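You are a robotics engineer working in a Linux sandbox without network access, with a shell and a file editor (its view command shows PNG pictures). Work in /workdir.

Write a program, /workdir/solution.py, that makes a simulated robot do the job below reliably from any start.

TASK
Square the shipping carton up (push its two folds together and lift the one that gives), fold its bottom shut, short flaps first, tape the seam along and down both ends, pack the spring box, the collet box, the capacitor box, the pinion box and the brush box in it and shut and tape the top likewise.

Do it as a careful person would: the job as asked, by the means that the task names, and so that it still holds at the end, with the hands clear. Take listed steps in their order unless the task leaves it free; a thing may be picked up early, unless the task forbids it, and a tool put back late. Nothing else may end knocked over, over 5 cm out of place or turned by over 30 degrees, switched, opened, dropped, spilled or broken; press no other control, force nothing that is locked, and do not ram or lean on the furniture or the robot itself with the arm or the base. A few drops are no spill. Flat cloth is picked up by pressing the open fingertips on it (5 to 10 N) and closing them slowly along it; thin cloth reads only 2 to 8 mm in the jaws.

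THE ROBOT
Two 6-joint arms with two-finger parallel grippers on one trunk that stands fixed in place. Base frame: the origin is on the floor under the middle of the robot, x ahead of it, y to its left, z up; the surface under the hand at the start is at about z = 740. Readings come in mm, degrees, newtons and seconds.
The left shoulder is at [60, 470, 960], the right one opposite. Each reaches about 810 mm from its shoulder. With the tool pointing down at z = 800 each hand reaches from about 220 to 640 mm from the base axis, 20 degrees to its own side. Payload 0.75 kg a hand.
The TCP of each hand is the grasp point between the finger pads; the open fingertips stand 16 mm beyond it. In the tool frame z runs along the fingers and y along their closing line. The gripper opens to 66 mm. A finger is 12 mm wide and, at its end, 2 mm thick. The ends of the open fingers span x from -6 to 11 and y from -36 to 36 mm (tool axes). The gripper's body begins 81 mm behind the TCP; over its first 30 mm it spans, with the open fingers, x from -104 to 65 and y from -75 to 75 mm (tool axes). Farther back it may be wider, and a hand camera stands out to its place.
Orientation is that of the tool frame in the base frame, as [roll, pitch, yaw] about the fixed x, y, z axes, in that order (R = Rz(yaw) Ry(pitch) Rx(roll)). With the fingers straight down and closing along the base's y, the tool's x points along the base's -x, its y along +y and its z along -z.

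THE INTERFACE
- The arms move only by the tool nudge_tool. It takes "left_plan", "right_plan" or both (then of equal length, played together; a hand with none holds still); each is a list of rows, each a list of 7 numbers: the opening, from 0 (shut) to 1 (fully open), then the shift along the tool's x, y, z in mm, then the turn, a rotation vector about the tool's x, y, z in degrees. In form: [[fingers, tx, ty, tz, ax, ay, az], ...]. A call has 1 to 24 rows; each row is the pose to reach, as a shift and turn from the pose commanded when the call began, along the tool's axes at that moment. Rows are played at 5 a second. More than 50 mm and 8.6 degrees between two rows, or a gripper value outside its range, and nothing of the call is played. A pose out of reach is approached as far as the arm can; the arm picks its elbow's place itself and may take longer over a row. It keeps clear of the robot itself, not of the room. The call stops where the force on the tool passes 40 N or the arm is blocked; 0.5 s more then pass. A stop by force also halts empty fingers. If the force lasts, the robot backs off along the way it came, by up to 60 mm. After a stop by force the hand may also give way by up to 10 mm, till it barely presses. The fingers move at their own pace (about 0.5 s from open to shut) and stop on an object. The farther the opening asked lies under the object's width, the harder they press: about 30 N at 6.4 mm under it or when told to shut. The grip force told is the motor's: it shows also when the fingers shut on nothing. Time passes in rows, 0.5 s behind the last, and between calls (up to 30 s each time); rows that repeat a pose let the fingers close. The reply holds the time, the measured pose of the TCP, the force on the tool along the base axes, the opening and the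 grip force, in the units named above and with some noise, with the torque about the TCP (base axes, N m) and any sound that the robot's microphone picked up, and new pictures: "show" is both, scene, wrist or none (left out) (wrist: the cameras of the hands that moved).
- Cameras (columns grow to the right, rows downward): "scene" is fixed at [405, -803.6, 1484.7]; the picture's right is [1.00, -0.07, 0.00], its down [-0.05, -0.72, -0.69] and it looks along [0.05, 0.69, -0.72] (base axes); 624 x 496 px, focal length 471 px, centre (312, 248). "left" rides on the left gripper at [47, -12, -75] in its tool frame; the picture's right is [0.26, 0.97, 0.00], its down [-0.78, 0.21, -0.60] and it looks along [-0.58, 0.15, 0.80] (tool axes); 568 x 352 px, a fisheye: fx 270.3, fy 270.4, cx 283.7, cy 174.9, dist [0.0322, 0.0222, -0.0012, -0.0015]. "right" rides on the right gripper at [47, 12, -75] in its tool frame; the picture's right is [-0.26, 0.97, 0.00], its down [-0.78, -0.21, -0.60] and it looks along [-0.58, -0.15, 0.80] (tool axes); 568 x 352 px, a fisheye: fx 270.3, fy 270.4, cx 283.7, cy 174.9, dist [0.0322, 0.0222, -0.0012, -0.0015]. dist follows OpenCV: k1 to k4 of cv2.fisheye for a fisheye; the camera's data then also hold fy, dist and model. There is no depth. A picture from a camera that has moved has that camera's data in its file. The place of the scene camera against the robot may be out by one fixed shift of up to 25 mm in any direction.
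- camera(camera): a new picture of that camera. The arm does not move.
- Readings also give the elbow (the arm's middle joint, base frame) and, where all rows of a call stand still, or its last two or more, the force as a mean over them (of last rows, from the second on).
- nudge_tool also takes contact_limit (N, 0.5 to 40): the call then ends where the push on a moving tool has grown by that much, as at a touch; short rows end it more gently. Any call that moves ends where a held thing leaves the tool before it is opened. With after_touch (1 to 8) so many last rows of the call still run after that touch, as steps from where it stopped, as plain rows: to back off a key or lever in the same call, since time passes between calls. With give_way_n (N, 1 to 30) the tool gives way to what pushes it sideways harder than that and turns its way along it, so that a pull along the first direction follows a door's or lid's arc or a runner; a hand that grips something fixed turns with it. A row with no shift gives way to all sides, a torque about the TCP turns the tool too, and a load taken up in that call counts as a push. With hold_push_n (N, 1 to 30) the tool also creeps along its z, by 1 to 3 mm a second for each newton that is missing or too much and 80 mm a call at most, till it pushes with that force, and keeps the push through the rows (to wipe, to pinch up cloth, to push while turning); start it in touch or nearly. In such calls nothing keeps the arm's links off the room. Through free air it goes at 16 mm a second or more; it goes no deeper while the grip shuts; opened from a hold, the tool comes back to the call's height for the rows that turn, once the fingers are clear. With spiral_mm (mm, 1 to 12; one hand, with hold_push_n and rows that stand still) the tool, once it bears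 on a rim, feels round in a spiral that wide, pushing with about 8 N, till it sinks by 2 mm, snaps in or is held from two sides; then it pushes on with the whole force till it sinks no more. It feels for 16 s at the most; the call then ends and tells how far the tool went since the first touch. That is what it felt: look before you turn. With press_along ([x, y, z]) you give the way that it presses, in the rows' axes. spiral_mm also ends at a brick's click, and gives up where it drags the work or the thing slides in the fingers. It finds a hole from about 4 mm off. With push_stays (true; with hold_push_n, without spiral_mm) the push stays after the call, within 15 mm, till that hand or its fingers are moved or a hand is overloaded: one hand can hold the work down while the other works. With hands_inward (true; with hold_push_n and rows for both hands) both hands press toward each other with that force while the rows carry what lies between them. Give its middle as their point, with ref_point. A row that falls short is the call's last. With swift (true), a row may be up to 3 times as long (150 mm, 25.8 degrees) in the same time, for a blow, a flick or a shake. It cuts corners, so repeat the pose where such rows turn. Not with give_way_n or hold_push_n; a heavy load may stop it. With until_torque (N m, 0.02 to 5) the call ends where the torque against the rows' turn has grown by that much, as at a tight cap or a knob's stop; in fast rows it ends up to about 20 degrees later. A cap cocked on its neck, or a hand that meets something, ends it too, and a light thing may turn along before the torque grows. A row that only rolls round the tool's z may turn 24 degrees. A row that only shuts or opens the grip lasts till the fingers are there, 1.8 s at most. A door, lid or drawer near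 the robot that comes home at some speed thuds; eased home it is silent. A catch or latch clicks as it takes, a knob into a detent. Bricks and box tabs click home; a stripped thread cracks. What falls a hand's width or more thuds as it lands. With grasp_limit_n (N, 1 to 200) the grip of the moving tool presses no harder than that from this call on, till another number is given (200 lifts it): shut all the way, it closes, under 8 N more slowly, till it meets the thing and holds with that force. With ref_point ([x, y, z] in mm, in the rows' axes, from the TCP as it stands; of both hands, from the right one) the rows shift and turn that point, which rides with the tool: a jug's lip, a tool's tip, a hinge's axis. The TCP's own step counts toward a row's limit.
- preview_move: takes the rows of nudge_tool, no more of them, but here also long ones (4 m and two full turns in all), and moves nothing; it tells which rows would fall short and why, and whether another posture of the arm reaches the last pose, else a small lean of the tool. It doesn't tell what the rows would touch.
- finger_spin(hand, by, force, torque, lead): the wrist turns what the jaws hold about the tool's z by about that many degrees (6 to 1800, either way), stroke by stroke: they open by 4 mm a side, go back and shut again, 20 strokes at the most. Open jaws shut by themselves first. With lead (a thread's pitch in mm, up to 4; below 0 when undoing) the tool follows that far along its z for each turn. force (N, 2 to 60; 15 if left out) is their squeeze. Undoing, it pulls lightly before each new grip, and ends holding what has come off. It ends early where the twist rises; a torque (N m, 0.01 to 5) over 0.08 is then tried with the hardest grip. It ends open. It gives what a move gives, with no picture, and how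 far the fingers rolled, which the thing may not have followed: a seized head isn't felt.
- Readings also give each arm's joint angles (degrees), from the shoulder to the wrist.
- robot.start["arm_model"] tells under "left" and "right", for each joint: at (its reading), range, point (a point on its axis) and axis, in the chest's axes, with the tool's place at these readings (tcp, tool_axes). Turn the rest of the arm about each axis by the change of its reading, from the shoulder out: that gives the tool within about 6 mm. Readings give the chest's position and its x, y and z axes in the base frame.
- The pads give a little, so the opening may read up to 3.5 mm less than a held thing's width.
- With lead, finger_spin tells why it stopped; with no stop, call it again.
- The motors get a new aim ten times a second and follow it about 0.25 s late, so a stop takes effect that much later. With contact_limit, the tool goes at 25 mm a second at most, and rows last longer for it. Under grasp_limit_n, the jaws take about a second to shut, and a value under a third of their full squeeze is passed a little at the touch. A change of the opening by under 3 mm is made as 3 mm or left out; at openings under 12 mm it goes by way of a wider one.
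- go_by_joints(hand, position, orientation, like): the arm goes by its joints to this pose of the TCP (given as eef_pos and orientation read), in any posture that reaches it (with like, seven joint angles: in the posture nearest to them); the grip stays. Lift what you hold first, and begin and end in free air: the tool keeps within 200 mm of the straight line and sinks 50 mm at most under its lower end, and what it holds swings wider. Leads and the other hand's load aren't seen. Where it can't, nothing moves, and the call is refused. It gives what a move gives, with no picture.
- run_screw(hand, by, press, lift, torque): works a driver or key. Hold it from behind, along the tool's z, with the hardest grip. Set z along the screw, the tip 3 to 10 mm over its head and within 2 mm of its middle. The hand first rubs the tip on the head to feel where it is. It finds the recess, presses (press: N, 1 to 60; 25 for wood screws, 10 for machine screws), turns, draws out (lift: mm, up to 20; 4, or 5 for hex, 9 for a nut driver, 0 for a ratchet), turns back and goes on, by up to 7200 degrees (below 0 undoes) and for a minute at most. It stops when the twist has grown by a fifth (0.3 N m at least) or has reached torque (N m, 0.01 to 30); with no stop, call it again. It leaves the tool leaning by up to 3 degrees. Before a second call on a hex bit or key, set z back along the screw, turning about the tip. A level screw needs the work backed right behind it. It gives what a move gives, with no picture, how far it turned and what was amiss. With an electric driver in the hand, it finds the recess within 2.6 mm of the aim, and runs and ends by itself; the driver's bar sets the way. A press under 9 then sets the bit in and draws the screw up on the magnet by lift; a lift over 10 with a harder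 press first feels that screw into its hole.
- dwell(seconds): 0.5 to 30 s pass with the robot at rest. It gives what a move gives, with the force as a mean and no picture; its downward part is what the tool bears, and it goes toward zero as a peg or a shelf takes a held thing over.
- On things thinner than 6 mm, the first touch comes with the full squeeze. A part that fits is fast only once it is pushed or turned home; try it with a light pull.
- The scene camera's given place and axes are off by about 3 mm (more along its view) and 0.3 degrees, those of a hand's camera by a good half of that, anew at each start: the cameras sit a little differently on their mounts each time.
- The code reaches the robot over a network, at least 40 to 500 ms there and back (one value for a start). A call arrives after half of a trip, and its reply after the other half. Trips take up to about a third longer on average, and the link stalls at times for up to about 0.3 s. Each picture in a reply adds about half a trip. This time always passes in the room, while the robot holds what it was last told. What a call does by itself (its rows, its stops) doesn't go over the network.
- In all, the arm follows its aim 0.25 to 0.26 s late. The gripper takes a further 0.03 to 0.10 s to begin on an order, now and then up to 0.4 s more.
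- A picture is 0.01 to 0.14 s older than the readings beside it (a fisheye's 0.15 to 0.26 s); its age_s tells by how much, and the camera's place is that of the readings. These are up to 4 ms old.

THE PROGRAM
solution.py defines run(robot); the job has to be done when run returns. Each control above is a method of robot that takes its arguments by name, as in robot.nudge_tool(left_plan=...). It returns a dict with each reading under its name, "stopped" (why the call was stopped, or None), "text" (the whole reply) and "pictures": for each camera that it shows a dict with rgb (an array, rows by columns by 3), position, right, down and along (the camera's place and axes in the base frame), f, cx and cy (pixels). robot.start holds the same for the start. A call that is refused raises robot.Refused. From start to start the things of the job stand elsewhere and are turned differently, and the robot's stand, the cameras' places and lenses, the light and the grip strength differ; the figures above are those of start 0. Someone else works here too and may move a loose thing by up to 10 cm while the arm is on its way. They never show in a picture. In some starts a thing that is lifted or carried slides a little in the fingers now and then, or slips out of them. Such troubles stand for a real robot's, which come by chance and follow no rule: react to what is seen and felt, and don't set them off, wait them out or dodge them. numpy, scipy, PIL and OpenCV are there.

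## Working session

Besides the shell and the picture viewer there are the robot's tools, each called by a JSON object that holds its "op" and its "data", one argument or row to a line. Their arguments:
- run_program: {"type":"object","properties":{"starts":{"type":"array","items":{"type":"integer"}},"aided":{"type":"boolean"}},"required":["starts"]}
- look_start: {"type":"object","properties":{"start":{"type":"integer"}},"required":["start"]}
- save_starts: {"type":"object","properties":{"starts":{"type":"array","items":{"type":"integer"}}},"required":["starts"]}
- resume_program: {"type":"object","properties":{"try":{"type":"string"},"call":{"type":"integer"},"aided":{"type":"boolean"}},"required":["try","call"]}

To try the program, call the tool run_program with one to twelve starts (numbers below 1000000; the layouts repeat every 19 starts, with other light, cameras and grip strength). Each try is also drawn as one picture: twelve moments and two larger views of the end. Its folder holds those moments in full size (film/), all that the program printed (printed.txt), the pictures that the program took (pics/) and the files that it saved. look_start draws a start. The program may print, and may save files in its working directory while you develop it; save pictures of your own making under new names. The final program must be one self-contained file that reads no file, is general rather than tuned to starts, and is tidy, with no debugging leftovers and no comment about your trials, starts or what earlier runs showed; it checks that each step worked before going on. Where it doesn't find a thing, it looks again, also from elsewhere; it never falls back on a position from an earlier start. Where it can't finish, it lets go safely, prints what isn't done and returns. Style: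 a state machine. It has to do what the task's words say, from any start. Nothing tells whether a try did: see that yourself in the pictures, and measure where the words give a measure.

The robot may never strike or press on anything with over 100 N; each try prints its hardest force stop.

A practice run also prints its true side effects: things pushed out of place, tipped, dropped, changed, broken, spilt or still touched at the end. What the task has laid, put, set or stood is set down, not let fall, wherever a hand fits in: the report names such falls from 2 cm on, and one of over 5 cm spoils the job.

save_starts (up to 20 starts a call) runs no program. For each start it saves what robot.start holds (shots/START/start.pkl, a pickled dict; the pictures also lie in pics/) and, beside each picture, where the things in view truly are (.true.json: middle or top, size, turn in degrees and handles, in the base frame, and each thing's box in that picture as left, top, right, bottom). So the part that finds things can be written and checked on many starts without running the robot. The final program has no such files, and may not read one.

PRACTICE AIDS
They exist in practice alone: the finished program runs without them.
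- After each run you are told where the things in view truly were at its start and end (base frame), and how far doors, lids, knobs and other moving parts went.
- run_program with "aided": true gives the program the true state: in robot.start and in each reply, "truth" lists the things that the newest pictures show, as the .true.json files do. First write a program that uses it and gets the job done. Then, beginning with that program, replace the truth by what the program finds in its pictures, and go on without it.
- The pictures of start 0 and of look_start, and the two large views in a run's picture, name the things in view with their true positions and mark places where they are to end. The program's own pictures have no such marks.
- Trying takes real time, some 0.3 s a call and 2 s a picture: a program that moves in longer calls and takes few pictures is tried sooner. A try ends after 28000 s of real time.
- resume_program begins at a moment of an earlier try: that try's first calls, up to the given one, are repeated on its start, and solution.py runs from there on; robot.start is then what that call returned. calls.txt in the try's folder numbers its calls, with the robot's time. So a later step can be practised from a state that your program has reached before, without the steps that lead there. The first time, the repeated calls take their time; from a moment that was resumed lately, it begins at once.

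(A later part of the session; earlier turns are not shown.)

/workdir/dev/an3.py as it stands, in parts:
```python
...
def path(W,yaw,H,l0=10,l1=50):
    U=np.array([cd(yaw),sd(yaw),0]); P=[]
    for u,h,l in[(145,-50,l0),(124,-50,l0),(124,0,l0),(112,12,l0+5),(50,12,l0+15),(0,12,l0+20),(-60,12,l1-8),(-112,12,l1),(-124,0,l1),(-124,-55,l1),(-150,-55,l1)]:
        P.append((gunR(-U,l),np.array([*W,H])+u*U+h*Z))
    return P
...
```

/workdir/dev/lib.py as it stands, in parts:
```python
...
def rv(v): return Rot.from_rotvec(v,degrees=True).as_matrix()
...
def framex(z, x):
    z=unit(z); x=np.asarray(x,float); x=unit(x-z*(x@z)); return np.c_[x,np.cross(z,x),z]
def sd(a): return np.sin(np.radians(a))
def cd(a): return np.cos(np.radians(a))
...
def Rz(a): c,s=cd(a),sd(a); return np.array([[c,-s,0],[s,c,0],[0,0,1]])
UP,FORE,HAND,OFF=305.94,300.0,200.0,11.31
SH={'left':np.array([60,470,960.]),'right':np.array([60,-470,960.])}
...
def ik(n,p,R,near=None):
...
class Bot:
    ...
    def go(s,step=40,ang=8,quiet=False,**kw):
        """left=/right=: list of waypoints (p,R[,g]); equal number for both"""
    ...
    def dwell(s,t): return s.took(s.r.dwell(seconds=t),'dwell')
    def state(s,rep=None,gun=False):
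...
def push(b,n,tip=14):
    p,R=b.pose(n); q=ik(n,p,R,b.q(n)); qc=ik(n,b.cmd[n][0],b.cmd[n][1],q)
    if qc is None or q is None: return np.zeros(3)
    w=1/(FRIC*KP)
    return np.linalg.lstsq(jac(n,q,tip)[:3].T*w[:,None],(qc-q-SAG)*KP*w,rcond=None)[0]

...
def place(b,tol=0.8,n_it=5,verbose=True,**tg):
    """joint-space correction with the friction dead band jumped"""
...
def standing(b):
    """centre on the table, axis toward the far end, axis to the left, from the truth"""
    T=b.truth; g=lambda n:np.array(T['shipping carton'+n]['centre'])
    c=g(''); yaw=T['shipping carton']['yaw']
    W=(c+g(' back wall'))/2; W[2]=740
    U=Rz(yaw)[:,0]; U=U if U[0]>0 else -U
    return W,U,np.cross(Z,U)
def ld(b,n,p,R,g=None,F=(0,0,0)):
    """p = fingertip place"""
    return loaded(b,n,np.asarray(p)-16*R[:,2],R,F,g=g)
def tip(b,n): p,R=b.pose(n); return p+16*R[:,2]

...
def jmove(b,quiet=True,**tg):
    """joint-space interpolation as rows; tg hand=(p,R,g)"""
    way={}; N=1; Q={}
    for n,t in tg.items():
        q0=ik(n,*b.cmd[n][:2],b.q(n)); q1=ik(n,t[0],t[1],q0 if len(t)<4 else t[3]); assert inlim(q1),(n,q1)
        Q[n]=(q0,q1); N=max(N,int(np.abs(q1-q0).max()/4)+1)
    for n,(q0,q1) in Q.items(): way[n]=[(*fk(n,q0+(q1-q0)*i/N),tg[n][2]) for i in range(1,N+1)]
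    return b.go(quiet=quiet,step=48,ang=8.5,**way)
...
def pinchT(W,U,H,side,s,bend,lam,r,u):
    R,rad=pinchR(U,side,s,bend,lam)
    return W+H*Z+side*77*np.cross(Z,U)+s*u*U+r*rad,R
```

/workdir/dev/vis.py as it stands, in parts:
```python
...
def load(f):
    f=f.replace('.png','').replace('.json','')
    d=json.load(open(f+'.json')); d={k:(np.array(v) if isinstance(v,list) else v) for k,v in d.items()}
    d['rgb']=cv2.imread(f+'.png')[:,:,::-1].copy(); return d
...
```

{"op": "resume_program", "data": {
  "try": "runs/050_start18",
  "call": 132,
  "aided": true
}}

```text
start 18: the program ran to its end; ended at 340 s after 88 calls; force stops 3, the hardest at 41 N; side effects: sp carton back bottom is still touched; sp carton right bottom is still touched; picture: runs/056_start18/film.png
truly, at the start (base frame, mm): shipping carton middle [463.0, -45.0, 742.0], turned -90.0 degrees; spring box middle [440.0, 269.0, 753.0], turned -82.0 degrees; shipping carton inside top [421.0, -45.0, 818.0], turned -90.0 degrees; collet box middle [370.0, 283.0, 755.0], turned -106.0 degrees; capacitor box middle [462.0, 148.0, 756.0], turned -169.0 degrees; pinion box middle [515.0, 281.0, 758.0], turned -7.0 degrees; brush box middle [593.0, 277.0, 752.0], turned 98.0 degrees; shipping carton front bottom flap middle [377.0, -44.0, 742.0], turned to 0.0 degrees (shut 90.0, open 0.0); shipping carton back bottom flap middle [376.0, -194.0, 751.0], turned to 0.0 degrees (shut 90.0, open 0.0); shipping carton left bottom flap middle [381.0, -9.0, 748.0], turned to 0.0 degrees (shut 90.0, open 0.0); shipping carton right bottom flap middle [380.0, -229.0, 744.0], turned to -0.0 degrees (shut 90.0, open 0.0); shipping carton left wall middle [463.0, -10.0,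 748.0], turned to 2.0 degrees (shut 90.0, open 0.0); shipping carton back wall middle [462.0, -195.0, 751.0], turned to 178.0 degrees (shut 90.0, open 0.0); shipping carton right wall middle [462.0, -230.0, 744.0], turned to 2.0 degrees (shut 90.0, open 0.0); shipping carton front top flap middle [550.0, -45.0, 742.0], turned to 0.0 degrees (shut 90.0, open 0.0); shipping carton left top flap middle [546.0, -10.0, 748.0], turned to 0.0 degrees (shut 90.0, open 0.0)
truly, at the end (base frame, mm): shipping carton middle [392.0, -173.0, 864.0], turned -80.0 degrees; spring box middle [440.0, 269.0, 753.0], turned -82.0 degrees; collet box middle [370.0, 283.0, 755.0], turned -106.0 degrees; capacitor box middle [466.0, 166.0, 756.0], turned 173.0 degrees; pinion box middle [515.0, 281.0, 758.0], turned -7.0 degrees; brush box middle [593.0, 277.0, 752.0], turned 98.0 degrees; shipping carton back bottom flap middle [545.0, -154.0, 950.0], turned to -1.0 degrees (shut 90.0, open 0.0); shipping carton front bottom flap middle [391.0, -173.0, 950.0], turned to -1.1 degrees (shut 90.0, open 0.0); shipping carton right bottom flap middle [484.0, -240.0, 927.0], turned to 61.2 degrees (shut 90.0, open 0.0); shipping carton back wall middle [545.0, -154.0, 864.0], turned to 93.2 degrees (shut 90.0, open 0.0); shipping carton left bottom flap middle [449.0, -53.0, 946.0], turned to -0.7 degrees (shut 90.0, open 0.0); shipping carton right wall middle [488.0, -273.0, 864.0], turned to 86.8 degrees (shut 90.0, open 0.0); shipping carton left wall middle [449.0, -53.0, 864.0], turned to 86.8 degrees (shut 90.0, open 0.0); shipping carton back top flap middle [544.0, -154.0, 778.0], turned to 1.0 degrees (shut 90.0, open 0.0); shipping carton front top flap middle [393.0, -173.0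, 778.0], turned to 1.4 degrees (shut 90.0, open 0.0); shipping carton right top flap middle [488.0, -273.0, 782.0], turned to -0.0 degrees (shut 90.0, open 0.0)
truly, parts that move: shipping carton front bottom flap turns from 90 (shut) to 0 (open) degrees: 0 at the start, -10.5 to 1.5 on the way, -1.1 at the end; shipping carton back bottom flap turns from 90 (shut) to 0 (open) degrees: 0 at the start, -3.8 to 1.1 on the way, -1 at the end; shipping carton left bottom flap turns from 90 (shut) to 0 (open) degrees: 0 at the start, -0.7 to 11.4 on the way, -0.7 at the end; shipping carton right bottom flap turns from 90 (shut) to 0 (open) degrees: -0 at the start, -0 to 69 on the way, 61.2 at the end; shipping carton left wall turns from 90 (shut) to 0 (open) degrees: 2 at the start, 2 to 130.5 on the way, 86.8 at the end; shipping carton back wall turns from 90 (shut) to 0 (open) degrees: 178 at the start, 49.5 to 178 on the way, 93.2 at the end; shipping carton right wall turns from 90 (shut) to 0 (open) degrees: 2 at the start, 2 to 130.5 on the way, 86.8 at the end; shipping carton front top flap turns from 90 (shut) to 0 (open) degrees: 0 at the start, -2.9 to 4.9 on the way, 1.4 at the end
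 passed its limit at 40 N (the readings are from after the
#141 C364,-168,879 y-83 t89 w84 sB0/42 lB0/-2 sT-/-0 lT-/5
#142 C364,-168,879 y-83 t89 w84 sB0/42 lB0/-2 sT-/-0 lT-/5
0 1 [ 1  1 -3] F[-1  0  3] #147 C366,-160,879 y-86 t89 w84 sB0/42 lB0/-2 sT0/-0 lT-/3
0 1 [ 5  3 -2] F[-1 -4  2] #150 C369,-190,880 y-86 t91 w94 sB4/42 lB-1/1 sT0/-0 lT-/1
0 1 [3 2 3] F[ 3 -9 -1] #153 C382,-229,881 y-87 t93 w107 sB6/37 lB-10/1 sT0/- lT-/-0
0 1 [-8 -9 -2] F[-1  3  3] #156 C405,-280,870 y-91 t92 w127 sB2/18 lB-10/1 sT0/- lT-/-0
0 1 [ 2 -4  2] F[ 1 -1  3] #159 C413,-292,864 y-91 t89 w130 sB1/17 lB-10/-0 sT0/- lT0/-0
0 0 [ 2  2 -1] F[ 0 -1  3] #161 C409,-286,864 y-90 t89 w129 sB1/17 lB-10/-0 sT0/- lT1/-0
0 0 [-2 -1  0] F[-1  2  3] #163 C399,-274,865 y-90 t89 w124 sB1/16 lB-8/-0 sT0/- lT-/-0
0 0 [-2 -1  3] F[-1  2  2] #165 C392,-263,865 y-90 t89 w119 sB1/15 lB-6/-0 sT0/- lT-/-0
#167 C392,-262,865 y-90 t90 w119 sB1/15 lB-6/0 sT0/- lT-/-0
#170 C369,-187,866 y-89 t90 w90 sB1/17 lB-2/-1 sT-/-0 lT-/-0
#178 t=270.0 l at [ 372.2 -124.6  973.9] d=[0. 0. 0.] r=[0. 0. 0.] F=[-0.7 -0.2  1.2] op=33.5 stopped in row 2 (left hand): the force on the tool passed its limit at 40 N (the readings are from after the 
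#179 C367,-186,864 y-86 t90 w86 sB1/17 lB2/0 sT-/-0 lT-/-1
#182 C367,-186,864 y-87 t90 w86 sB0/17 lB2/-0 sT0/-0 lT2/-1
0 1 [ 3 -2  4] F[ 3  5 -2] #187 C367,-186,864 y-87 t90 w86 sB0/17 lB2/-0 sT-/-0 lT2/-
0 0 [ 1 -1  0] F[3 5 0] #189 C367,-185,864 y-87 t90 w86 sB0/20 lB2/-0 sT-/-0 lT2/-
0 1 [-1  0 -1] F[ 0  4 -2] #192 C368,-156,864 y-87 t90 w83 sB0/21 lB2/-0 sT0/-0 lT1/-
0 0 [ 1 -2  1] F[-1  4 -4] #194 C377,-143,864 y-83 t90 w83 sB0/22 lB1/-0 sT0/-0 lT1/-
0 1 [ 9 -5 10] F[ -3   7 -12] #197 C385,-141,864 y-81 t90 w83 sB0/33 lB-0/-2 sT-/-0 lT-2/2
0 1 [ 8 -7 19] F[ -3   9 -20] #200 C385,-140,864 y-82 t90 w84 sB0/22 lB0/-1 sT-/-0 lT-1/1
0 1 [ 7 -2 34] F[ -2   8 -33] #203 C384,-140,864 y-82 t90 w84 sB0/22 lB0/-1 sT-/-0 lT-0/1
#204 t=300.4 r at [ 437.3 -260.5  920.2] d=[0. 0. 0.] r=[0. 0. 0.] F=[-0.8 -0.9  0.4] op=0.0 stopped in row 3 (right hand): the force on the tool passed its limit at 41 N (the readings are from after the
0 1 [-20   1 -16] F[  3   4 -22] #206 C386,-141,864 y-82 t90 w88 sB0/22 lB-0/-1 sT-/-0 lT0/-
#208 C386,-140,864 y-82 t90 w88 sB0/22 lB-0/-1 sT-/-0 lT0/-
#211 C387,-140,864 y-81 t90 w86 sB0/22 lB0/-1 sT0/-0 lT0/1
#220 C392,-173,864 y-80 t90 w87 sB-1/61 lB-1/-1 sT-/-0 lT1/1
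220 [ 463.5 -133.   740. ] [ 0.2 -1.   0. ] [ 379.6 -133.1  963.5] [ 547.3 -171.   934.2]
```

```bash
cd /workdir; head -c 700 runs/056_start18/printed.txt; sed -n 130,143p runs/056_start18/calls.txt; ls runs/056_start18/pics; python3 - <<'EOF'
import pickle,numpy as np
lg=pickle.load(open('/workdir/runs/056_start18/log.pkl','rb'))
for e in lg:
    if 130<=e['n']<=142 and 'right_eef_pos' in e['rep']: print(e['n'],e['rep']['right_eef_pos'],e['rep']['right_orientation'],e['rep']['right_opening'],np.round(e['cmd']['right'][0]),e['rep']['right_joint angles'])
EOF
```

```text
#138 t=200.1 r at [ 521.3 -189.9  957.5] d=[0. 0. 0.] r=[0. 0. 0.] F=[-4.7 -1.3  1.5] op=46.7 stopped in row 1 (right hand): the force on the tool passed its limit at 40 N (the readings are from after the
#141 C364,-168,879 y-83 t89 w84 sB0/42 lB0/-2 sT-/-0 lT-/5
#142 C364,-168,879 y-83 t89 w84 sB0/42 lB0/-2 sT-/-0 lT-/5
0 1 [ 1  1 -3] F[-1  0  3] #147 C366,-160,879 y-86 t89 w84 sB0/42 lB0/-2 sT0/-0 lT-/3
0 1 [ 5  3 -2] F[-1 -4  2] #150 C369,-190,880 y-86 t91 w94 sB4/42 lB-1/1 sT0/-0 lT-/1
0 1 [3 2 3] F[ 3 -9 -1] #153 C382,-229,881 y-87 t93 w107 sB6/37 lB-10/1 sT0/- lT-/-0
0 1 [-8 -9 -2] F[-1  3  3] #156 C405,-280,870 y-91 t92 w127 sB2/18 lB-10/1 sT0/- lT-/-0
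0 1 [ 2 -4  2] F[ 1 -1  3] #159 130 186.9 s nudge_tool
131 189.6 s nudge_tool
132 189.9 s camera
133 193.3 s nudge_tool
134 195.5 s nudge_tool
135 196.7 s nudge_tool
136 197.7 s nudge_tool
137 198.7 s nudge_tool
138 200.1 s nudge_tool
139 201.1 s nudge_tool
140 203.1 s nudge_tool
141 203.4 s camera
142 203.9 s camera
143 209.5 s nudge_tool
161_scene.json
161_scene.png
171_scene.json
171_scene.png
172_scene.json
172_scene.png
177_scene.json
177_scene.png
180_scene.json
180_scene.png
183_scene.json
183_scene.png
186_scene.json
186_scene.png
189_scene.json
189_scene.png
191_scene.json
191_scene.png
193_scene.json
193_scene.png
195_scene.json
195_scene.png
198_scene.json
198_scene.png
201_scene.json
201_scene.png
211_scene.json
211_scene.png
214_scene.json
214_scene.png
219_scene.json
219_scene.png
221_scene.json
221_scene.png
224_scene.json
224_scene.png
226_scene.json
226_scene.png
229_scene.json
229_scene.png
232_scene.json
232_scene.png
235_scene.json
235_scene.png
238_scene.json
238_scene.png
240_scene.json
240_scene.png
243_scene.json
243_scene.png
252_scene.json
252_scene.png
130 [521.3, -197.7, 918.5] [179.8, -0.2, -85.0] 26.7 [ 522. -200.  921.] [30.6, 40.0, 0.0, 56.4, -0.2, 83.9, -64.4]
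131 [520.5, -198.2, 1040.0] [-178.8, 0.5, -85.1] 26.7 [ 522. -200. 1051.] [30.6, 42.7, 0.0, 27.9, -0.1, 108.1, -64.4]
133 [522.5, -227.8, 1063.6] [178.3, 44.1, -88.0] 46.7 [ 519. -230. 1082.] [12.3, 25.9, 0.0, 63.5, 43.8, 84.9, -82.2]
134 [523.7, -197.6, 969.1] [-178.2, 46.5, -86.6] 46.7 [ 520. -199.  952.] [15.3, 28.7, 0.0, 78.3, 49.3, 68.0, -94.8]
135 [520.7, -196.7, 957.8] [-178.7, 47.2, -87.5] 46.4 [ 513. -202.  927.] [15.3, 28.8, 0.0, 80.8, 50.9, 66.3, -96.6]
136 [519.4, -198.1, 956.4] [-179.3, 46.7, -87.9] 46.7 [ 509. -205.  914.] [15.3, 28.8, 0.0, 80.8, 50.3, 66.6, -96.1]
137 [520.2, -189.3, 955.9] [-177.4, 45.3, -84.6] 47.0 [ 519. -204.  916.] [16.6, 29.7, 0.0, 78.7, 48.4, 66.7, -95.9]
138 [521.3, -189.9, 957.5] [-178.0, 45.8, -85.4] 46.7 [ 515. -215.  904.] [16.4, 29.8, 0.0, 78.5, 48.9, 67.0, -95.6]
139 [521.1, -194.1, 957.1] [-178.9, 46.0, -86.8] 46.7 [ 519. -202.  944.] [15.9, 29.5, 0.0, 79.2, 49.2, 67.0, -95.4]
140 [519.2, -195.3, 954.3] [-179.5, 45.7, -87.2] 3.5 [ 519. -202.  944.] [15.8, 29.4, 0.0, 79.7, 49.0, 67.1, -95.4]
```

View /workdir/runs/056_start18/film.png

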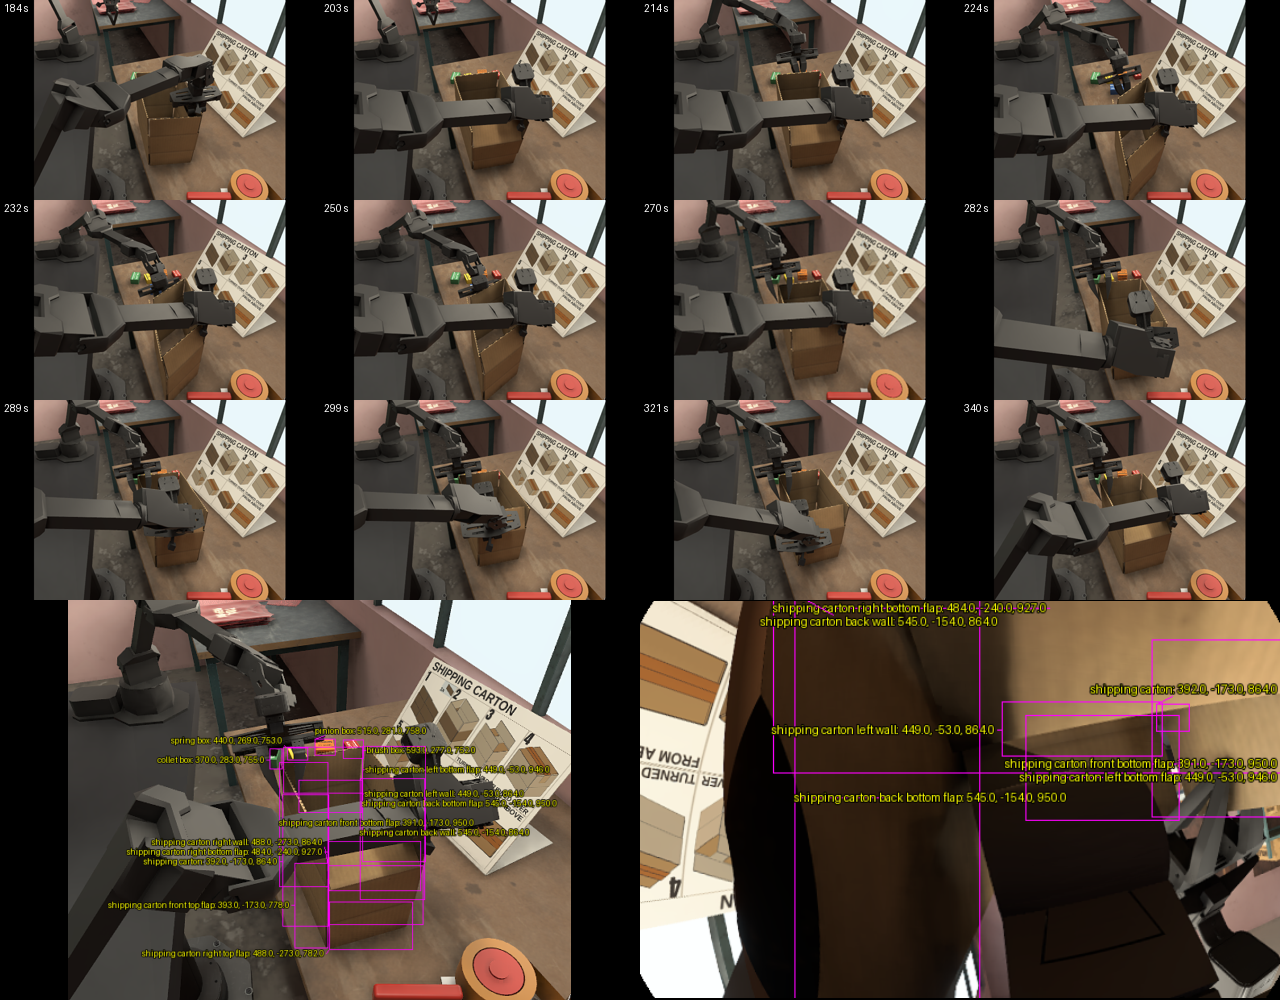

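```bash
cd /workdir
cat > solution.py <<'EOF'
import sys; sys.path.insert(0,'/workdir/dev')
from lib import *
def axes(b):
    W,U,L=standing(b)
    if U[1]>0: U=-U
    return W,U,np.cross(Z,U)
def shut(b,*hands): b.go(quiet=True,**{n:[(None,None,0.3),(None,None,0.15),(None,None,0),(None,None,0),(None,None,0)] for n in hands})
def roll_short(b,s,H=168.5,lam=15,r=40,amax=55):
    n='right'; W,U,L=axes(b)
    R=framex(-Z*cd(lam)+L*sd(lam),-L); hinge=W+s*110*U+H*Z+5*L
    jmove(b,**{n:ld(b,n,hinge+115*Z,R,0.7)})
    b.go(quiet=True,step=20,**{n:ld(b,n,hinge+r*Z,R,0.7)})
    place(b,tol=2,verbose=False,**{n:(hinge+r*Z-16*R[:,2],R)})
    shut(b,n); b.state()
    t=tip(b,n); hinge=np.array([t[0],t[1],hinge[2]]); ax=-s*L
    P=lambda a,F: ld(b,n,hinge+rv(ax*a)@(t-hinge),rv(ax*a)@R,0,F)
    b.go(quiet=True,**{n:P(0,-8*Z)}); b.state()
    for a in (15,30,45,amax):
        b.go(quiet=True,ang=4,**{n:P(a,-10*Z)}); print(a,push(b,n),b.rep[n+'_opening'],end=' '); b.state()
    b.dwell(8); b.state()
    b.go(quiet=True,**{n:P(amax,0*Z)}); b.state()
    b.go(quiet=True,ang=4,**{n:P(amax*0.6,0*Z)}); b.state()
    b.go(quiet=True,**{n:[(None,None,0.35)]*3}); 
    p,R,_=b.cmd[n]; b.go(quiet=True,step=20,**{n:(p-60*R[:,2],None)}); b.go(quiet=True,**{n:(p-60*R[:,2]+50*Z,None)}); b.state()
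def run(robot):
    b=Bot(robot,('050_start18',132)); H=168.5
    roll_short(b,-1); roll_short(b,1)
    print(b.ncall,axes(b))
EOF
python3 dev/dry.py
```

```text
dry ok
```

{"op": "resume_program", "data": {
  "try": "runs/050_start18",
  "call": 132,
  "aided": true
}}

```text
start 18: the program ran to its end; ended at 275 s after 58 calls; force stops 0; side effects: none; picture: runs/057_start18/film.png
truly, at the start (base frame, mm): shipping carton middle [463.0, -45.0, 742.0], turned -90.0 degrees; spring box middle [440.0, 269.0, 753.0], turned -82.0 degrees; shipping carton inside top [421.0, -45.0, 818.0], turned -90.0 degrees; collet box middle [370.0, 283.0, 755.0], turned -106.0 degrees; capacitor box middle [462.0, 148.0, 756.0], turned -169.0 degrees; pinion box middle [515.0, 281.0, 758.0], turned -7.0 degrees; brush box middle [593.0, 277.0, 752.0], turned 98.0 degrees; shipping carton front bottom flap middle [377.0, -44.0, 742.0], turned to 0.0 degrees (shut 90.0, open 0.0); shipping carton back bottom flap middle [376.0, -194.0, 751.0], turned to 0.0 degrees (shut 90.0, open 0.0); shipping carton left bottom flap middle [381.0, -9.0, 748.0], turned to 0.0 degrees (shut 90.0, open 0.0); shipping carton right bottom flap middle [380.0, -229.0, 744.0], turned to -0.0 degrees (shut 90.0, open 0.0); shipping carton left wall middle [463.0, -10.0, 748.0], turned to 2.0 degrees (shut 90.0, open 0.0); shipping carton back wall middle [462.0, -195.0, 751.0], turned to 178.0 degrees (shut 90.0, open 0.0); shipping carton right wall middle [462.0, -230.0, 744.0], turned to 2.0 degrees (shut 90.0, open 0.0); shipping carton front top flap middle [550.0, -45.0, 742.0], turned to 0.0 degrees (shut 90.0, open 0.0); shipping carton left top flap middle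 [546.0, -10.0, 748.0], turned to 0.0 degrees (shut 90.0, open 0.0)
truly, at the end (base frame, mm): shipping carton middle [362.0, -150.0, 864.0], turned -80.0 degrees; spring box middle [440.0, 269.0, 753.0], turned -82.0 degrees; shipping carton inside top [438.0, -137.0, 906.0], turned -80.0 degrees; collet box middle [370.0, 283.0, 755.0], turned -106.0 degrees; capacitor box middle [466.0, 166.0, 756.0], turned 173.0 degrees; pinion box middle [515.0, 281.0, 758.0], turned -7.0 degrees; brush box middle [593.0, 277.0, 752.0], turned 98.0 degrees; shipping carton right bottom flap middle [455.0, -234.0, 941.0], turned to 32.1 degrees (shut 90.0, open 0.0); shipping carton front bottom flap middle [361.0, -150.0, 950.0], turned to -1.5 degrees (shut 90.0, open 0.0); shipping carton back bottom flap middle [516.0, -136.0, 950.0], turned to -1.5 degrees (shut 90.0, open 0.0); shipping carton left bottom flap middle [421.0, -52.0, 942.0], turned to 29.0 degrees (shut 90.0, open 0.0); shipping carton right wall middle [457.0, -254.0, 864.0], turned to 85.1 degrees (shut 90.0, open 0.0); shipping carton back wall middle [515.0, -137.0, 864.0], turned to 94.9 degrees (shut 90.0, open 0.0); shipping carton left wall middle [420.0, -33.0, 864.0], turned to 85.1 degrees (shut 90.0, open 0.0); shipping carton right top flap middle [457.0, -254.0, 782.0], turned to -0.0 degrees (shut 90.0, open 0.0); shipping carton front top flap middle [362.0, -150.0, 778.0], turned to 0.8 degrees (shut 90.0, open 0.0)
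truly, parts that move: shipping carton front bottom flap turns from 90 (shut) to 0 (open) degrees: 0 at the start, -5.4 to 0.1 on the way, -1.5 at the end; shipping carton back bottom flap turns from 90 (shut) to 0 (open) degrees: 0 at the start, -1.8 to 1.1 on the way, -1.5 at the end; shipping carton left bottom flap turns from 90 (shut) to 0 (open) degrees: 0 at the start, -0.1 to 52.8 on the way, 29 at the end; shipping carton right bottom flap turns from 90 (shut) to 0 (open) degrees: -0 at the start, -0.8 to 57.3 on the way, 32.1 at the end; shipping carton left wall turns from 90 (shut) to 0 (open) degrees: 2 at the start, 2 to 86.3 on the way, 85.1 at the end; shipping carton back wall turns from 90 (shut) to 0 (open) degrees: 178 at the start, 93.7 to 178 on the way, 94.9 at the end; shipping carton right wall turns from 90 (shut) to 0 (open) degrees: 2 at the start, 2 to 86.3 on the way, 85.1 at the end; shipping carton front top flap turns from 90 (shut) to 0 (open) degrees: 0 at the start, -0.2 to 2.3 on the way, 0.8 at the end
#142 C368,-144,866 y-83 t90 w85 sB-0/1 lB0/1 sT0/- lT0/1
#144 C369,-144,864 y-83 t90 w85 sB0/1 lB0/1 sT0/- lT0/2
15 [ 2.2  1.9 -7.8] 2.4 #146 C369,-144,864 y-83 t90 w85 sB14/1 lB0/1 sT0/- lT1/2
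30 [ 3.9  3.5 -7.3] 2.4 #148 C369,-144,864 y-83 t90 w85 sB29/1 lB-0/1 sT0/- lT0/2
45 [ 2.5  1.8 -6.4] 2.4 #150 C370,-144,864 y-83 t90 w85 sB45/1 lB-2/1 sT0/- lT-0/2
55 [-0.7 -3.  -3.5] 3.0 #152 C368,-144,864 y-83 t90 w86 sB52/1 lB-5/1 sT0/- lT-0/1
#154 C368,-144,864 y-83 t90 w86 sB53/1 lB-5/1 sT0/- lT0/1
#156 C368,-145,864 y-84 t89 w86 sB52/1 lB-5/1 sT0/- lT0/1
#158 C368,-148,864 y-84 t90 w86 sB33/1 lB-1/1 sT0/- lT1/1
#162 C368,-148,864 y-84 t90 w86 sB29/1 lB-1/1 sT0/- lT1/-
#170 C365,-149,864 y-82 t90 w86 sB29/-1 lB-1/1 sT0/-0 lT1/1
#172 C364,-150,864 y-81 t90 w86 sB29/-1 lB-1/1 sT0/-0 lT1/1
15 [-1.  -0.2 -8.8] 2.7 #174 C363,-150,864 y-81 t90 w86 sB29/12 lB-1/1 sT0/-0 lT2/0
30 [-1.8 -1.2 -8.5] 2.4 #176 C363,-150,864 y-81 t90 w86 sB29/28 lB-1/1 sT0/-0 lT2/-0
45 [-0.2 -0.5 -8.5] 2.7 #178 C362,-151,864 y-81 t90 w86 sB29/45 lB-2/-0 sT0/-0 lT2/-1
55 [-1.4 -1.1 -8.3] 2.7 #180 C362,-152,865 y-81 t90 w86 sB29/57 lB-2/-2 sT0/-0 lT2/-1
#182 C361,-152,865 y-81 t90 w86 sB29/57 lB-2/-2 sT0/-0 lT2/-1
#184 C362,-152,865 y-81 t90 w86 sB29/56 lB-2/-2 sT0/-0 lT2/-0
#186 C362,-150,864 y-80 t90 w85 sB29/34 lB-2/-2 sT-/-0 lT1/1
#190 C362,-150,864 y-80 t90 w85 sB29/32 lB-2/-2 sT-/-0 lT1/-
190 (array([ 438.5, -143.5,  740. ]), array([ 0.2, -1. ,  0. ]), array([ 1. ,  0.2, -0. ]))
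```

```bash
cd /workdir
cat >> dev/lib.py <<'EOF'
def axes(b):
    W,U,L=standing(b)
    if U[1]>0: U=-U
    return W,U,np.cross(Z,U)
def shut(b,*hands): b.go(quiet=True,**{n:[(None,None,0.3),(None,None,0.15),(None,None,0),(None,None,0),(None,None,0)] for n in hands})
EOF
cat > solution.py <<'EOF'
import sys; sys.path.insert(0,'/workdir/dev')
from lib import *
def run(robot):
    b=Bot(robot,('057_start18',190)); H=168.5
    W,U,L=axes(b); S={'left':-1,'right':1}
    R={n:framex(-Z-s*U*0.36+L*0.33,-L) for n,s in S.items()}
    T=lambda n,d,h: W+S[n]*U*(110-d)+(H+h)*Z+8*L
    jmove(b,right=ld(b,'right',T('right',5,110),R['right'],0))
    jmove(b,left=ld(b,'left',T('left',5,110),R['left'],0))
    b.go(quiet=True,**{n:ld(b,n,T(n,8,55),R[n],0) for n in S})
    place(b,tol=3,**{n:(T(n,8,55)-16*R[n][:,2],R[n]) for n in S}); b.state()
    for a,r,F in((35,60,1),(50,60,2),(65,58,3),(80,56,4),(95,56,5),(110,56,6),(125,56,8),(137,56,10)):
        nrm=lambda n: -S[n]*U*cd(a)-Z*sd(a)
        b.go(quiet=True,step=10,**{n:ld(b,n,T(n,r*sd(a),r*cd(a)),R[n],0,nrm(n)*(F+3)) for n in S})
        print(a,*[(tip(b,n)-T(n,r*sd(a),r*cd(a))).round() for n in S],end=' '); b.state()
    b.dwell(15); b.state()
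    b.go(quiet=True,step=10,**{n:ld(b,n,T(n,45,25),R[n]) for n in S})
    b.go(quiet=True,**{n:ld(b,n,T(n,0,130),R[n]) for n in S}); b.state()
    W,U,L=axes(b); H=172.5; print(b.ncall,W,U)
    PT=lambda n,bend: pinchT(W,U,H,S[n],S[n],bend,45,22,55)
    for n in S:
        p,R=PT(n,0); jmove(b,**{n:ld(b,n,p+100*Z+S[n]*U*40,R,0.7)})
    b.go(quiet=True,step=20,**{n:ld(b,n,*PT(n,0),0.7) for n in S})
    place(b,tol=2.5,n_it=3,**{n:(PT(n,0)[0]-16*PT(n,0)[1][:,2],PT(n,0)[1]) for n in S})
    shut(b,*S); b.state()
    for a in (10,20,30,40,50,60,66):
        rep=b.go(quiet=True,ang=3,**{n:ld(b,n,*PT(n,a),0,-3*Z) for n in S})
        print(a,*[((tip(b,n)-PT(n,a)[0]).round(),b.rep[n+'_opening']) for n in S],end=' '); b.state()
        if rep['stopped']: return
    b.dwell(12); b.state()
EOF
python3 dev/dry.py
```

```text
DRY FAIL RuntimeError('out of reach right [ 503.2 -199.6  938. ] [  17.3   18.4  111.6   92.3   39.4 -177.2]') [(27, 'rep=b.go(quiet=True,ang=3,**{n:ld(b,n,*PT(n,a),0,-3*Z) for n in S})')]
```

{"op": "resume_program", "data": {
  "try": "runs/057_start18",
  "call": 190,
  "aided": true
}}

```text
start 18: the program crashed; ended at 354 s after 45 calls; force stops 1, the hardest at 40 N; side effects: sp carton back bottom is still touched; sp carton front bottom is still touched; picture: runs/058_start18/film.png
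truly, at the start (base frame, mm): shipping carton middle [463.0, -45.0, 742.0], turned -90.0 degrees; spring box middle [440.0, 269.0, 753.0], turned -82.0 degrees; shipping carton inside top [421.0, -45.0, 818.0], turned -90.0 degrees; collet box middle [370.0, 283.0, 755.0], turned -106.0 degrees; capacitor box middle [462.0, 148.0, 756.0], turned -169.0 degrees; pinion box middle [515.0, 281.0, 758.0], turned -7.0 degrees; brush box middle [593.0, 277.0, 752.0], turned 98.0 degrees; shipping carton front bottom flap middle [377.0, -44.0, 742.0], turned to 0.0 degrees (shut 90.0, open 0.0); shipping carton back bottom flap middle [376.0, -194.0, 751.0], turned to 0.0 degrees (shut 90.0, open 0.0); shipping carton left bottom flap middle [381.0, -9.0, 748.0], turned to 0.0 degrees (shut 90.0, open 0.0); shipping carton right bottom flap middle [380.0, -229.0, 744.0], turned to -0.0 degrees (shut 90.0, open 0.0); shipping carton left wall middle [463.0, -10.0, 748.0], turned to 2.0 degrees (shut 90.0, open 0.0); shipping carton back wall middle [462.0, -195.0, 751.0], turned to 178.0 degrees (shut 90.0, open 0.0); shipping carton right wall middle [462.0, -230.0, 744.0], turned to 2.0 degrees (shut 90.0, open 0.0); shipping carton front top flap middle [550.0, -45.0, 742.0], turned to 0.0 degrees (shut 90.0, open 0.0); shipping carton left top flap middle [546.0, -10.0, 748.0], turned to 0.0 degrees (shut 90.0, open 0.0)
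truly, at the end (base frame, mm): shipping carton middle [378.0, -146.0, 864.0], turned -99.0 degrees; spring box middle [440.0, 269.0, 753.0], turned -82.0 degrees; shipping carton inside top [453.0, -158.0, 906.0], turned -99.0 degrees; collet box middle [370.0, 283.0, 755.0], turned -106.0 degrees; capacitor box middle [466.0, 166.0, 756.0], turned 173.0 degrees; brush box middle [593.0, 277.0, 752.0], turned 98.0 degrees; shipping carton back bottom flap middle [522.0, -168.0, 949.0], turned to 11.7 degrees (shut 90.0, open 0.0); shipping carton front bottom flap middle [385.0, -147.0, 949.0], turned to 12.1 degrees (shut 90.0, open 0.0); shipping carton left bottom flap middle [465.0, -83.0, 918.0], turned to 75.8 degrees (shut 90.0, open 0.0); shipping carton right bottom flap middle [442.0, -231.0, 914.0], turned to 80.6 degrees (shut 90.0, open 0.0); shipping carton back wall middle [530.0, -169.0, 864.0], turned to 90.0 degrees (shut 90.0, open 0.0); shipping carton left wall middle [470.0, -47.0, 864.0], turned to 89.9 degrees (shut 90.0, open 0.0); shipping carton right wall middle [437.0, -268.0, 864.0], turned to 89.9 degrees (shut 90.0, open 0.0); shipping carton front top flap middle [377.0, -146.0, 778.0], turned to -0.6 degrees (shut 90.0, open 0.0); shipping carton back top flap middle [529.0, -169.0, 778.0], turned to 0.3 degrees (shut 90.0, open 0.0); shipping carton left top flap middle [470.0, -47.0, 781.0], turned to 0.0 degrees (shut 90.0, open 0.0)
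truly, parts that move: shipping carton front bottom flap turns from 90 (shut) to 0 (open) degrees: 0 at the start, -5.4 to 12.1 on the way, 12.1 at the end; shipping carton back bottom flap turns from 90 (shut) to 0 (open) degrees: 0 at the start, -1.8 to 12 on the way, 11.7 at the end; shipping carton left bottom flap turns from 90 (shut) to 0 (open) degrees: 0 at the start, -0.1 to 99.5 on the way, 75.8 at the end; shipping carton right bottom flap turns from 90 (shut) to 0 (open) degrees: -0 at the start, -0.8 to 133.2 on the way, 80.6 at the end; shipping carton left wall turns from 90 (shut) to 0 (open) degrees: 2 at the start, 2 to 89.9 on the way, 89.9 at the end; shipping carton back wall turns from 90 (shut) to 0 (open) degrees: 178 at the start, 90 to 178 on the way, 90 at the end; shipping carton right wall turns from 90 (shut) to 0 (open) degrees: 2 at the start, 2 to 89.9 on the way, 89.9 at the end; shipping carton front top flap turns from 90 (shut) to 0 (open) degrees: 0 at the start, -0.6 to 2.3 on the way, -0.6 at the end
B47/40 lB-2/-2 sT0/-0 lT1/1
50 [-3.  0. -3.] [ 0. -4.  0.] #200 C364,-152,864 y-81 t90 w86 sB59/52 lB-2/-2 sT0/-0 lT1/2
65 [-1. -1. -2.] [ 0. -2.  0.] #202 C366,-154,864 y-81 t90 w87 sB74/68 lB-2/-2 sT0/-0 lT0/-
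80 [-0. -0.  7.] [-0. -1. -1.] #204 C366,-155,864 y-81 t90 w88 sB79/85 lB-1/-2 sT0/-0 lT-/2
95 [-1. -2. 16.] [ 5. -1. 11.] #206 C368,-155,864 y-81 t90 w87 sB86/87 lB1/-2 sT0/-0 lT-/3
110 [-4. -6. 20.] [ 9.  3. 25.] #208 C366,-155,864 y-81 t90 w87 sB95/88 lB5/-2 sT0/-0 lT0/-
#209 t=299.4 l at [423.6 -86.8 924.9] d=[0. 0. 0.] r=[0. 0. 0.] F=[-4.1  3.8  3.8] op=0.0 stopped in row 3 (right hand): the force on the tool passed its limit at 40 N (the readings are from after the
#209 t=299.4 r at [ 464.8 -202.   930.9] d=[0. 0. 0.] r=[0. 0. 0.] F=[0.4 0.7 2.9] op=0.0 stopped in row 3 (right hand): the force on the tool passed its limit at 40 N (the readings are from after the
125 [ -6. -13.  35.] [12. 10. 41.] #210 C365,-156,864 y-81 t90 w88 sB90/85 lB2/-1 sT0/-0 lT1/-
137 [ -6. -15.  39.] [ 6. -4.  9.] #212 C362,-155,864 y-83 t90 w88 sB98/133 lB4/-1 sT0/-0 lT-/1
#214 C362,-155,864 y-83 t90 w88 sB100/133 lB5/-1 sT0/-0 lT-/1
#217 C364,-152,864 y-88 t90 w89 sB59/81 lB2/-1 sT0/-0 lT-0/-
217 [ 441.  -150.5  740. ] [ 0. -1.  0.]
   placed left [ 1.  -1.   1.1] right [0.4 1.  1.4] # 225 it 2
#227 C366,-155,864 y-87 t90 w88 sB73/80 lB-2/-1 sT0/- lT1/1
10 (array([3., 3., 3.]), 2.7) (array([1., 3., 2.]), 2.7) #229 C368,-151,865 y-88 t90 w88 sB74/81 lB5/8 sT0/- lT0/1
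20 (array([2., 2., 3.]), 3.8) (array([2., 2., 3.]), 4.1) #231 C369,-152,864 y-89 t90 w90 sB74/81 lB9/12 sT0/- lT0/1
30 (array([9., 6., 5.]), 8.9) (array([ 7., -6.,  5.]), 12.7) #233 C374,-148,864 y-95 t90 w90 sB75/81 lB11/11 sT0/- lT-0/-0
40 (array([11.,  6., 10.]), 17.3) (array([ 12., -11.,   8.]), 22.4) #235 C378,-146,864 y-99 t90 w90 sB76/81 lB12/12 sT0/- lT-1/0
Traceback (most recent call last):
  File "solution.py", line 27, in run
    rep=b.go(quiet=True,ang=3,**{n:ld(b,n,*PT(n,a),0,-3*Z) for n in S})
  File "/workdir/dev/lib.py", line 111, in go
    if not inlim(q2): raise RuntimeError(f'out of reach {n} {p} {q2}')
                      ^^^^^^^^^^^^^^^^^^^^^^^^^^^^^^^^^^^^^^^^^^^^^^^^
RuntimeError: out of reach right [ 498.3 -214.7  939.2] [  17.9   14.5  116.4   97.3   33.1 -175.7]
```

```bash
cd /workdir/dev; cat > an6.py <<'EOF'
from lib import *
for n,s in(('left',-1),('right',1)):
  for flip in(0,1):
    q=None; print(n,flip)
    for yaw,bend in((-85,0),(-85,30),(-85,62),(-60,62),(-35,62)):
        U=np.array([cd(yaw),sd(yaw),0]); W=np.array([450,-150,740.])
        p,R=pinchT(W,U,172.5,s,s,bend,45,0,55)
        if flip: R=R@Rz(180)
        q=ik(n,p-16*R[:,2],R,q); print('  ',yaw,bend,q, round(np.linalg.norm(p-216*R[:,2]-SH[n])))
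EOF
python3 an6.py
```

```text
left 0
   -85 0 [ 54.9  37.3  71.7  37.   36.1 -53.6] 524
   -85 30 [ 48.1  48.2  55.3  54.1  60.9 -45.5] 562
   -85 62 [ 43.5  64.6  35.1  71.8  80.2 -27.5] 593
   -60 62 [ 50.7  47.7  68.6  87.5  47.  -39. ] 532
   -35 62 [ 60.8  45.4  73.2 119.4  16.9 -56.5] 520
left 1
   -85 0 [ 54.9  37.3  71.7  37.   36.1 126.4] 524
   -85 30 [ 48.1  48.2  55.3  54.1  60.9 134.5] 562
   -85 62 [ 43.5  64.6  35.1  71.8  80.2 152.5] 593
   -60 62 [ 50.7  47.7  68.6  87.5  47.  141. ] 532
   -35 62 [ 60.8  45.4  73.2 119.4  16.9 123.5] 520
right 0
   -85 0 [ 13.9  34.5  76.6  48.4  69.1 -99.4] 510
   -85 30 [  15.5   23.5  100.2   68.8   42.6 -140.5] 432
   -85 62 [ 17.1  23.  116.6 -57.  -41.9 -34.2] 368
   -60 62 [ 14.1  35.3  93.1 -90.6 -58.4 -13.2] 458
   -35 62 [  16.2   51.5   61.2 -107.1  -80.3   -0.2] 549
right 1
   -85 0 [13.9 34.5 76.6 48.4 69.1 80.6] 510
   -85 30 [ 15.5  23.5 100.2  68.8  42.6  39.5] 432
   -85 62 [ 17.1  23.  116.6 123.   41.9 -34.2] 368
   -60 62 [ 14.1  35.3  93.1  89.4  58.4 -13.2] 458
   -35 62 [16.2 51.5 61.2 72.9 80.3 -0.2] 549
```

```bash
cd /workdir
cat > solution.py <<'EOF'
import sys; sys.path.insert(0,'/workdir/dev')
from lib import *
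def run(robot):
    b=Bot(robot,('057_start18',190)); H=168.5
    W,U,L=axes(b); S={'left':-1,'right':1}
    RR=lambda k:{n:framex(-Z*cd(k)-s*U*sd(k),-Z) for n,s in S.items()}
    R=RR(42)
    T=lambda n,d,h: W+S[n]*U*(110-d)+(H+h)*Z
    jmove(b,right=ld(b,'right',T('right',-10,110),R['right'],0))
    jmove(b,left=ld(b,'left',T('left',-10,110),R['left'],0))
    b.go(quiet=True,**{n:ld(b,n,T(n,8,55),R[n],0) for n in S})
    place(b,tol=3,**{n:(T(n,8,55)-16*R[n][:,2],R[n]) for n in S}); b.state()
    for a,r,F,k in((50,60,2,42),(80,56,4,40),(95,56,5,36),(110,56,6,33),(125,56,8,30),(137,56,10,28)):
        nrm=lambda n: -S[n]*U*cd(a)-Z*sd(a); R=RR(k)
        rep=b.go(quiet=True,step=10,**{n:ld(b,n,T(n,r*sd(a),r*cd(a)),R[n],0,nrm(n)*(F+3)) for n in S})
        print(a,*[(tip(b,n)-T(n,r*sd(a),r*cd(a))).round() for n in S],end=' '); b.state()
        if rep['stopped']: return
    b.dwell(15); b.state()
    b.go(quiet=True,step=10,**{n:ld(b,n,T(n,45,25),RR(38)[n]) for n in S})
    b.go(quiet=True,**{n:ld(b,n,T(n,0,130),RR(42)[n]) for n in S}); b.state()
    W,U,L=axes(b); H=172.5; print(b.ncall,W,U)
    def PT(n,bend):
        p,R=pinchT(W,U,H,S[n],S[n],bend,45,0,55)
        return p,(R@Rz(180) if n=='right' else R)
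    for n in S:
        p,R=PT(n,0); jmove(b,**{n:ld(b,n,p+130*Z+S[n]*U*40,R,0.7)})
    b.go(quiet=True,step=20,**{n:ld(b,n,*PT(n,0),0.7) for n in S})
    place(b,tol=2.5,n_it=3,**{n:(PT(n,0)[0]-16*PT(n,0)[1][:,2],PT(n,0)[1]) for n in S}); b.state()
    shut(b,*S); b.state()
    for a in (10,20,30,40,50,60,66):
        rep=b.go(quiet=True,ang=3,**{n:ld(b,n,*PT(n,a),0,-4*Z) for n in S})
        print(a,*[((tip(b,n)-PT(n,a)[0]).round(),b.rep[n+'_opening']) for n in S],end=' '); b.state()
        if rep['stopped']: return
    b.dwell(12); b.state()
EOF
python3 dev/dry.py
```

```text
dry ok
```

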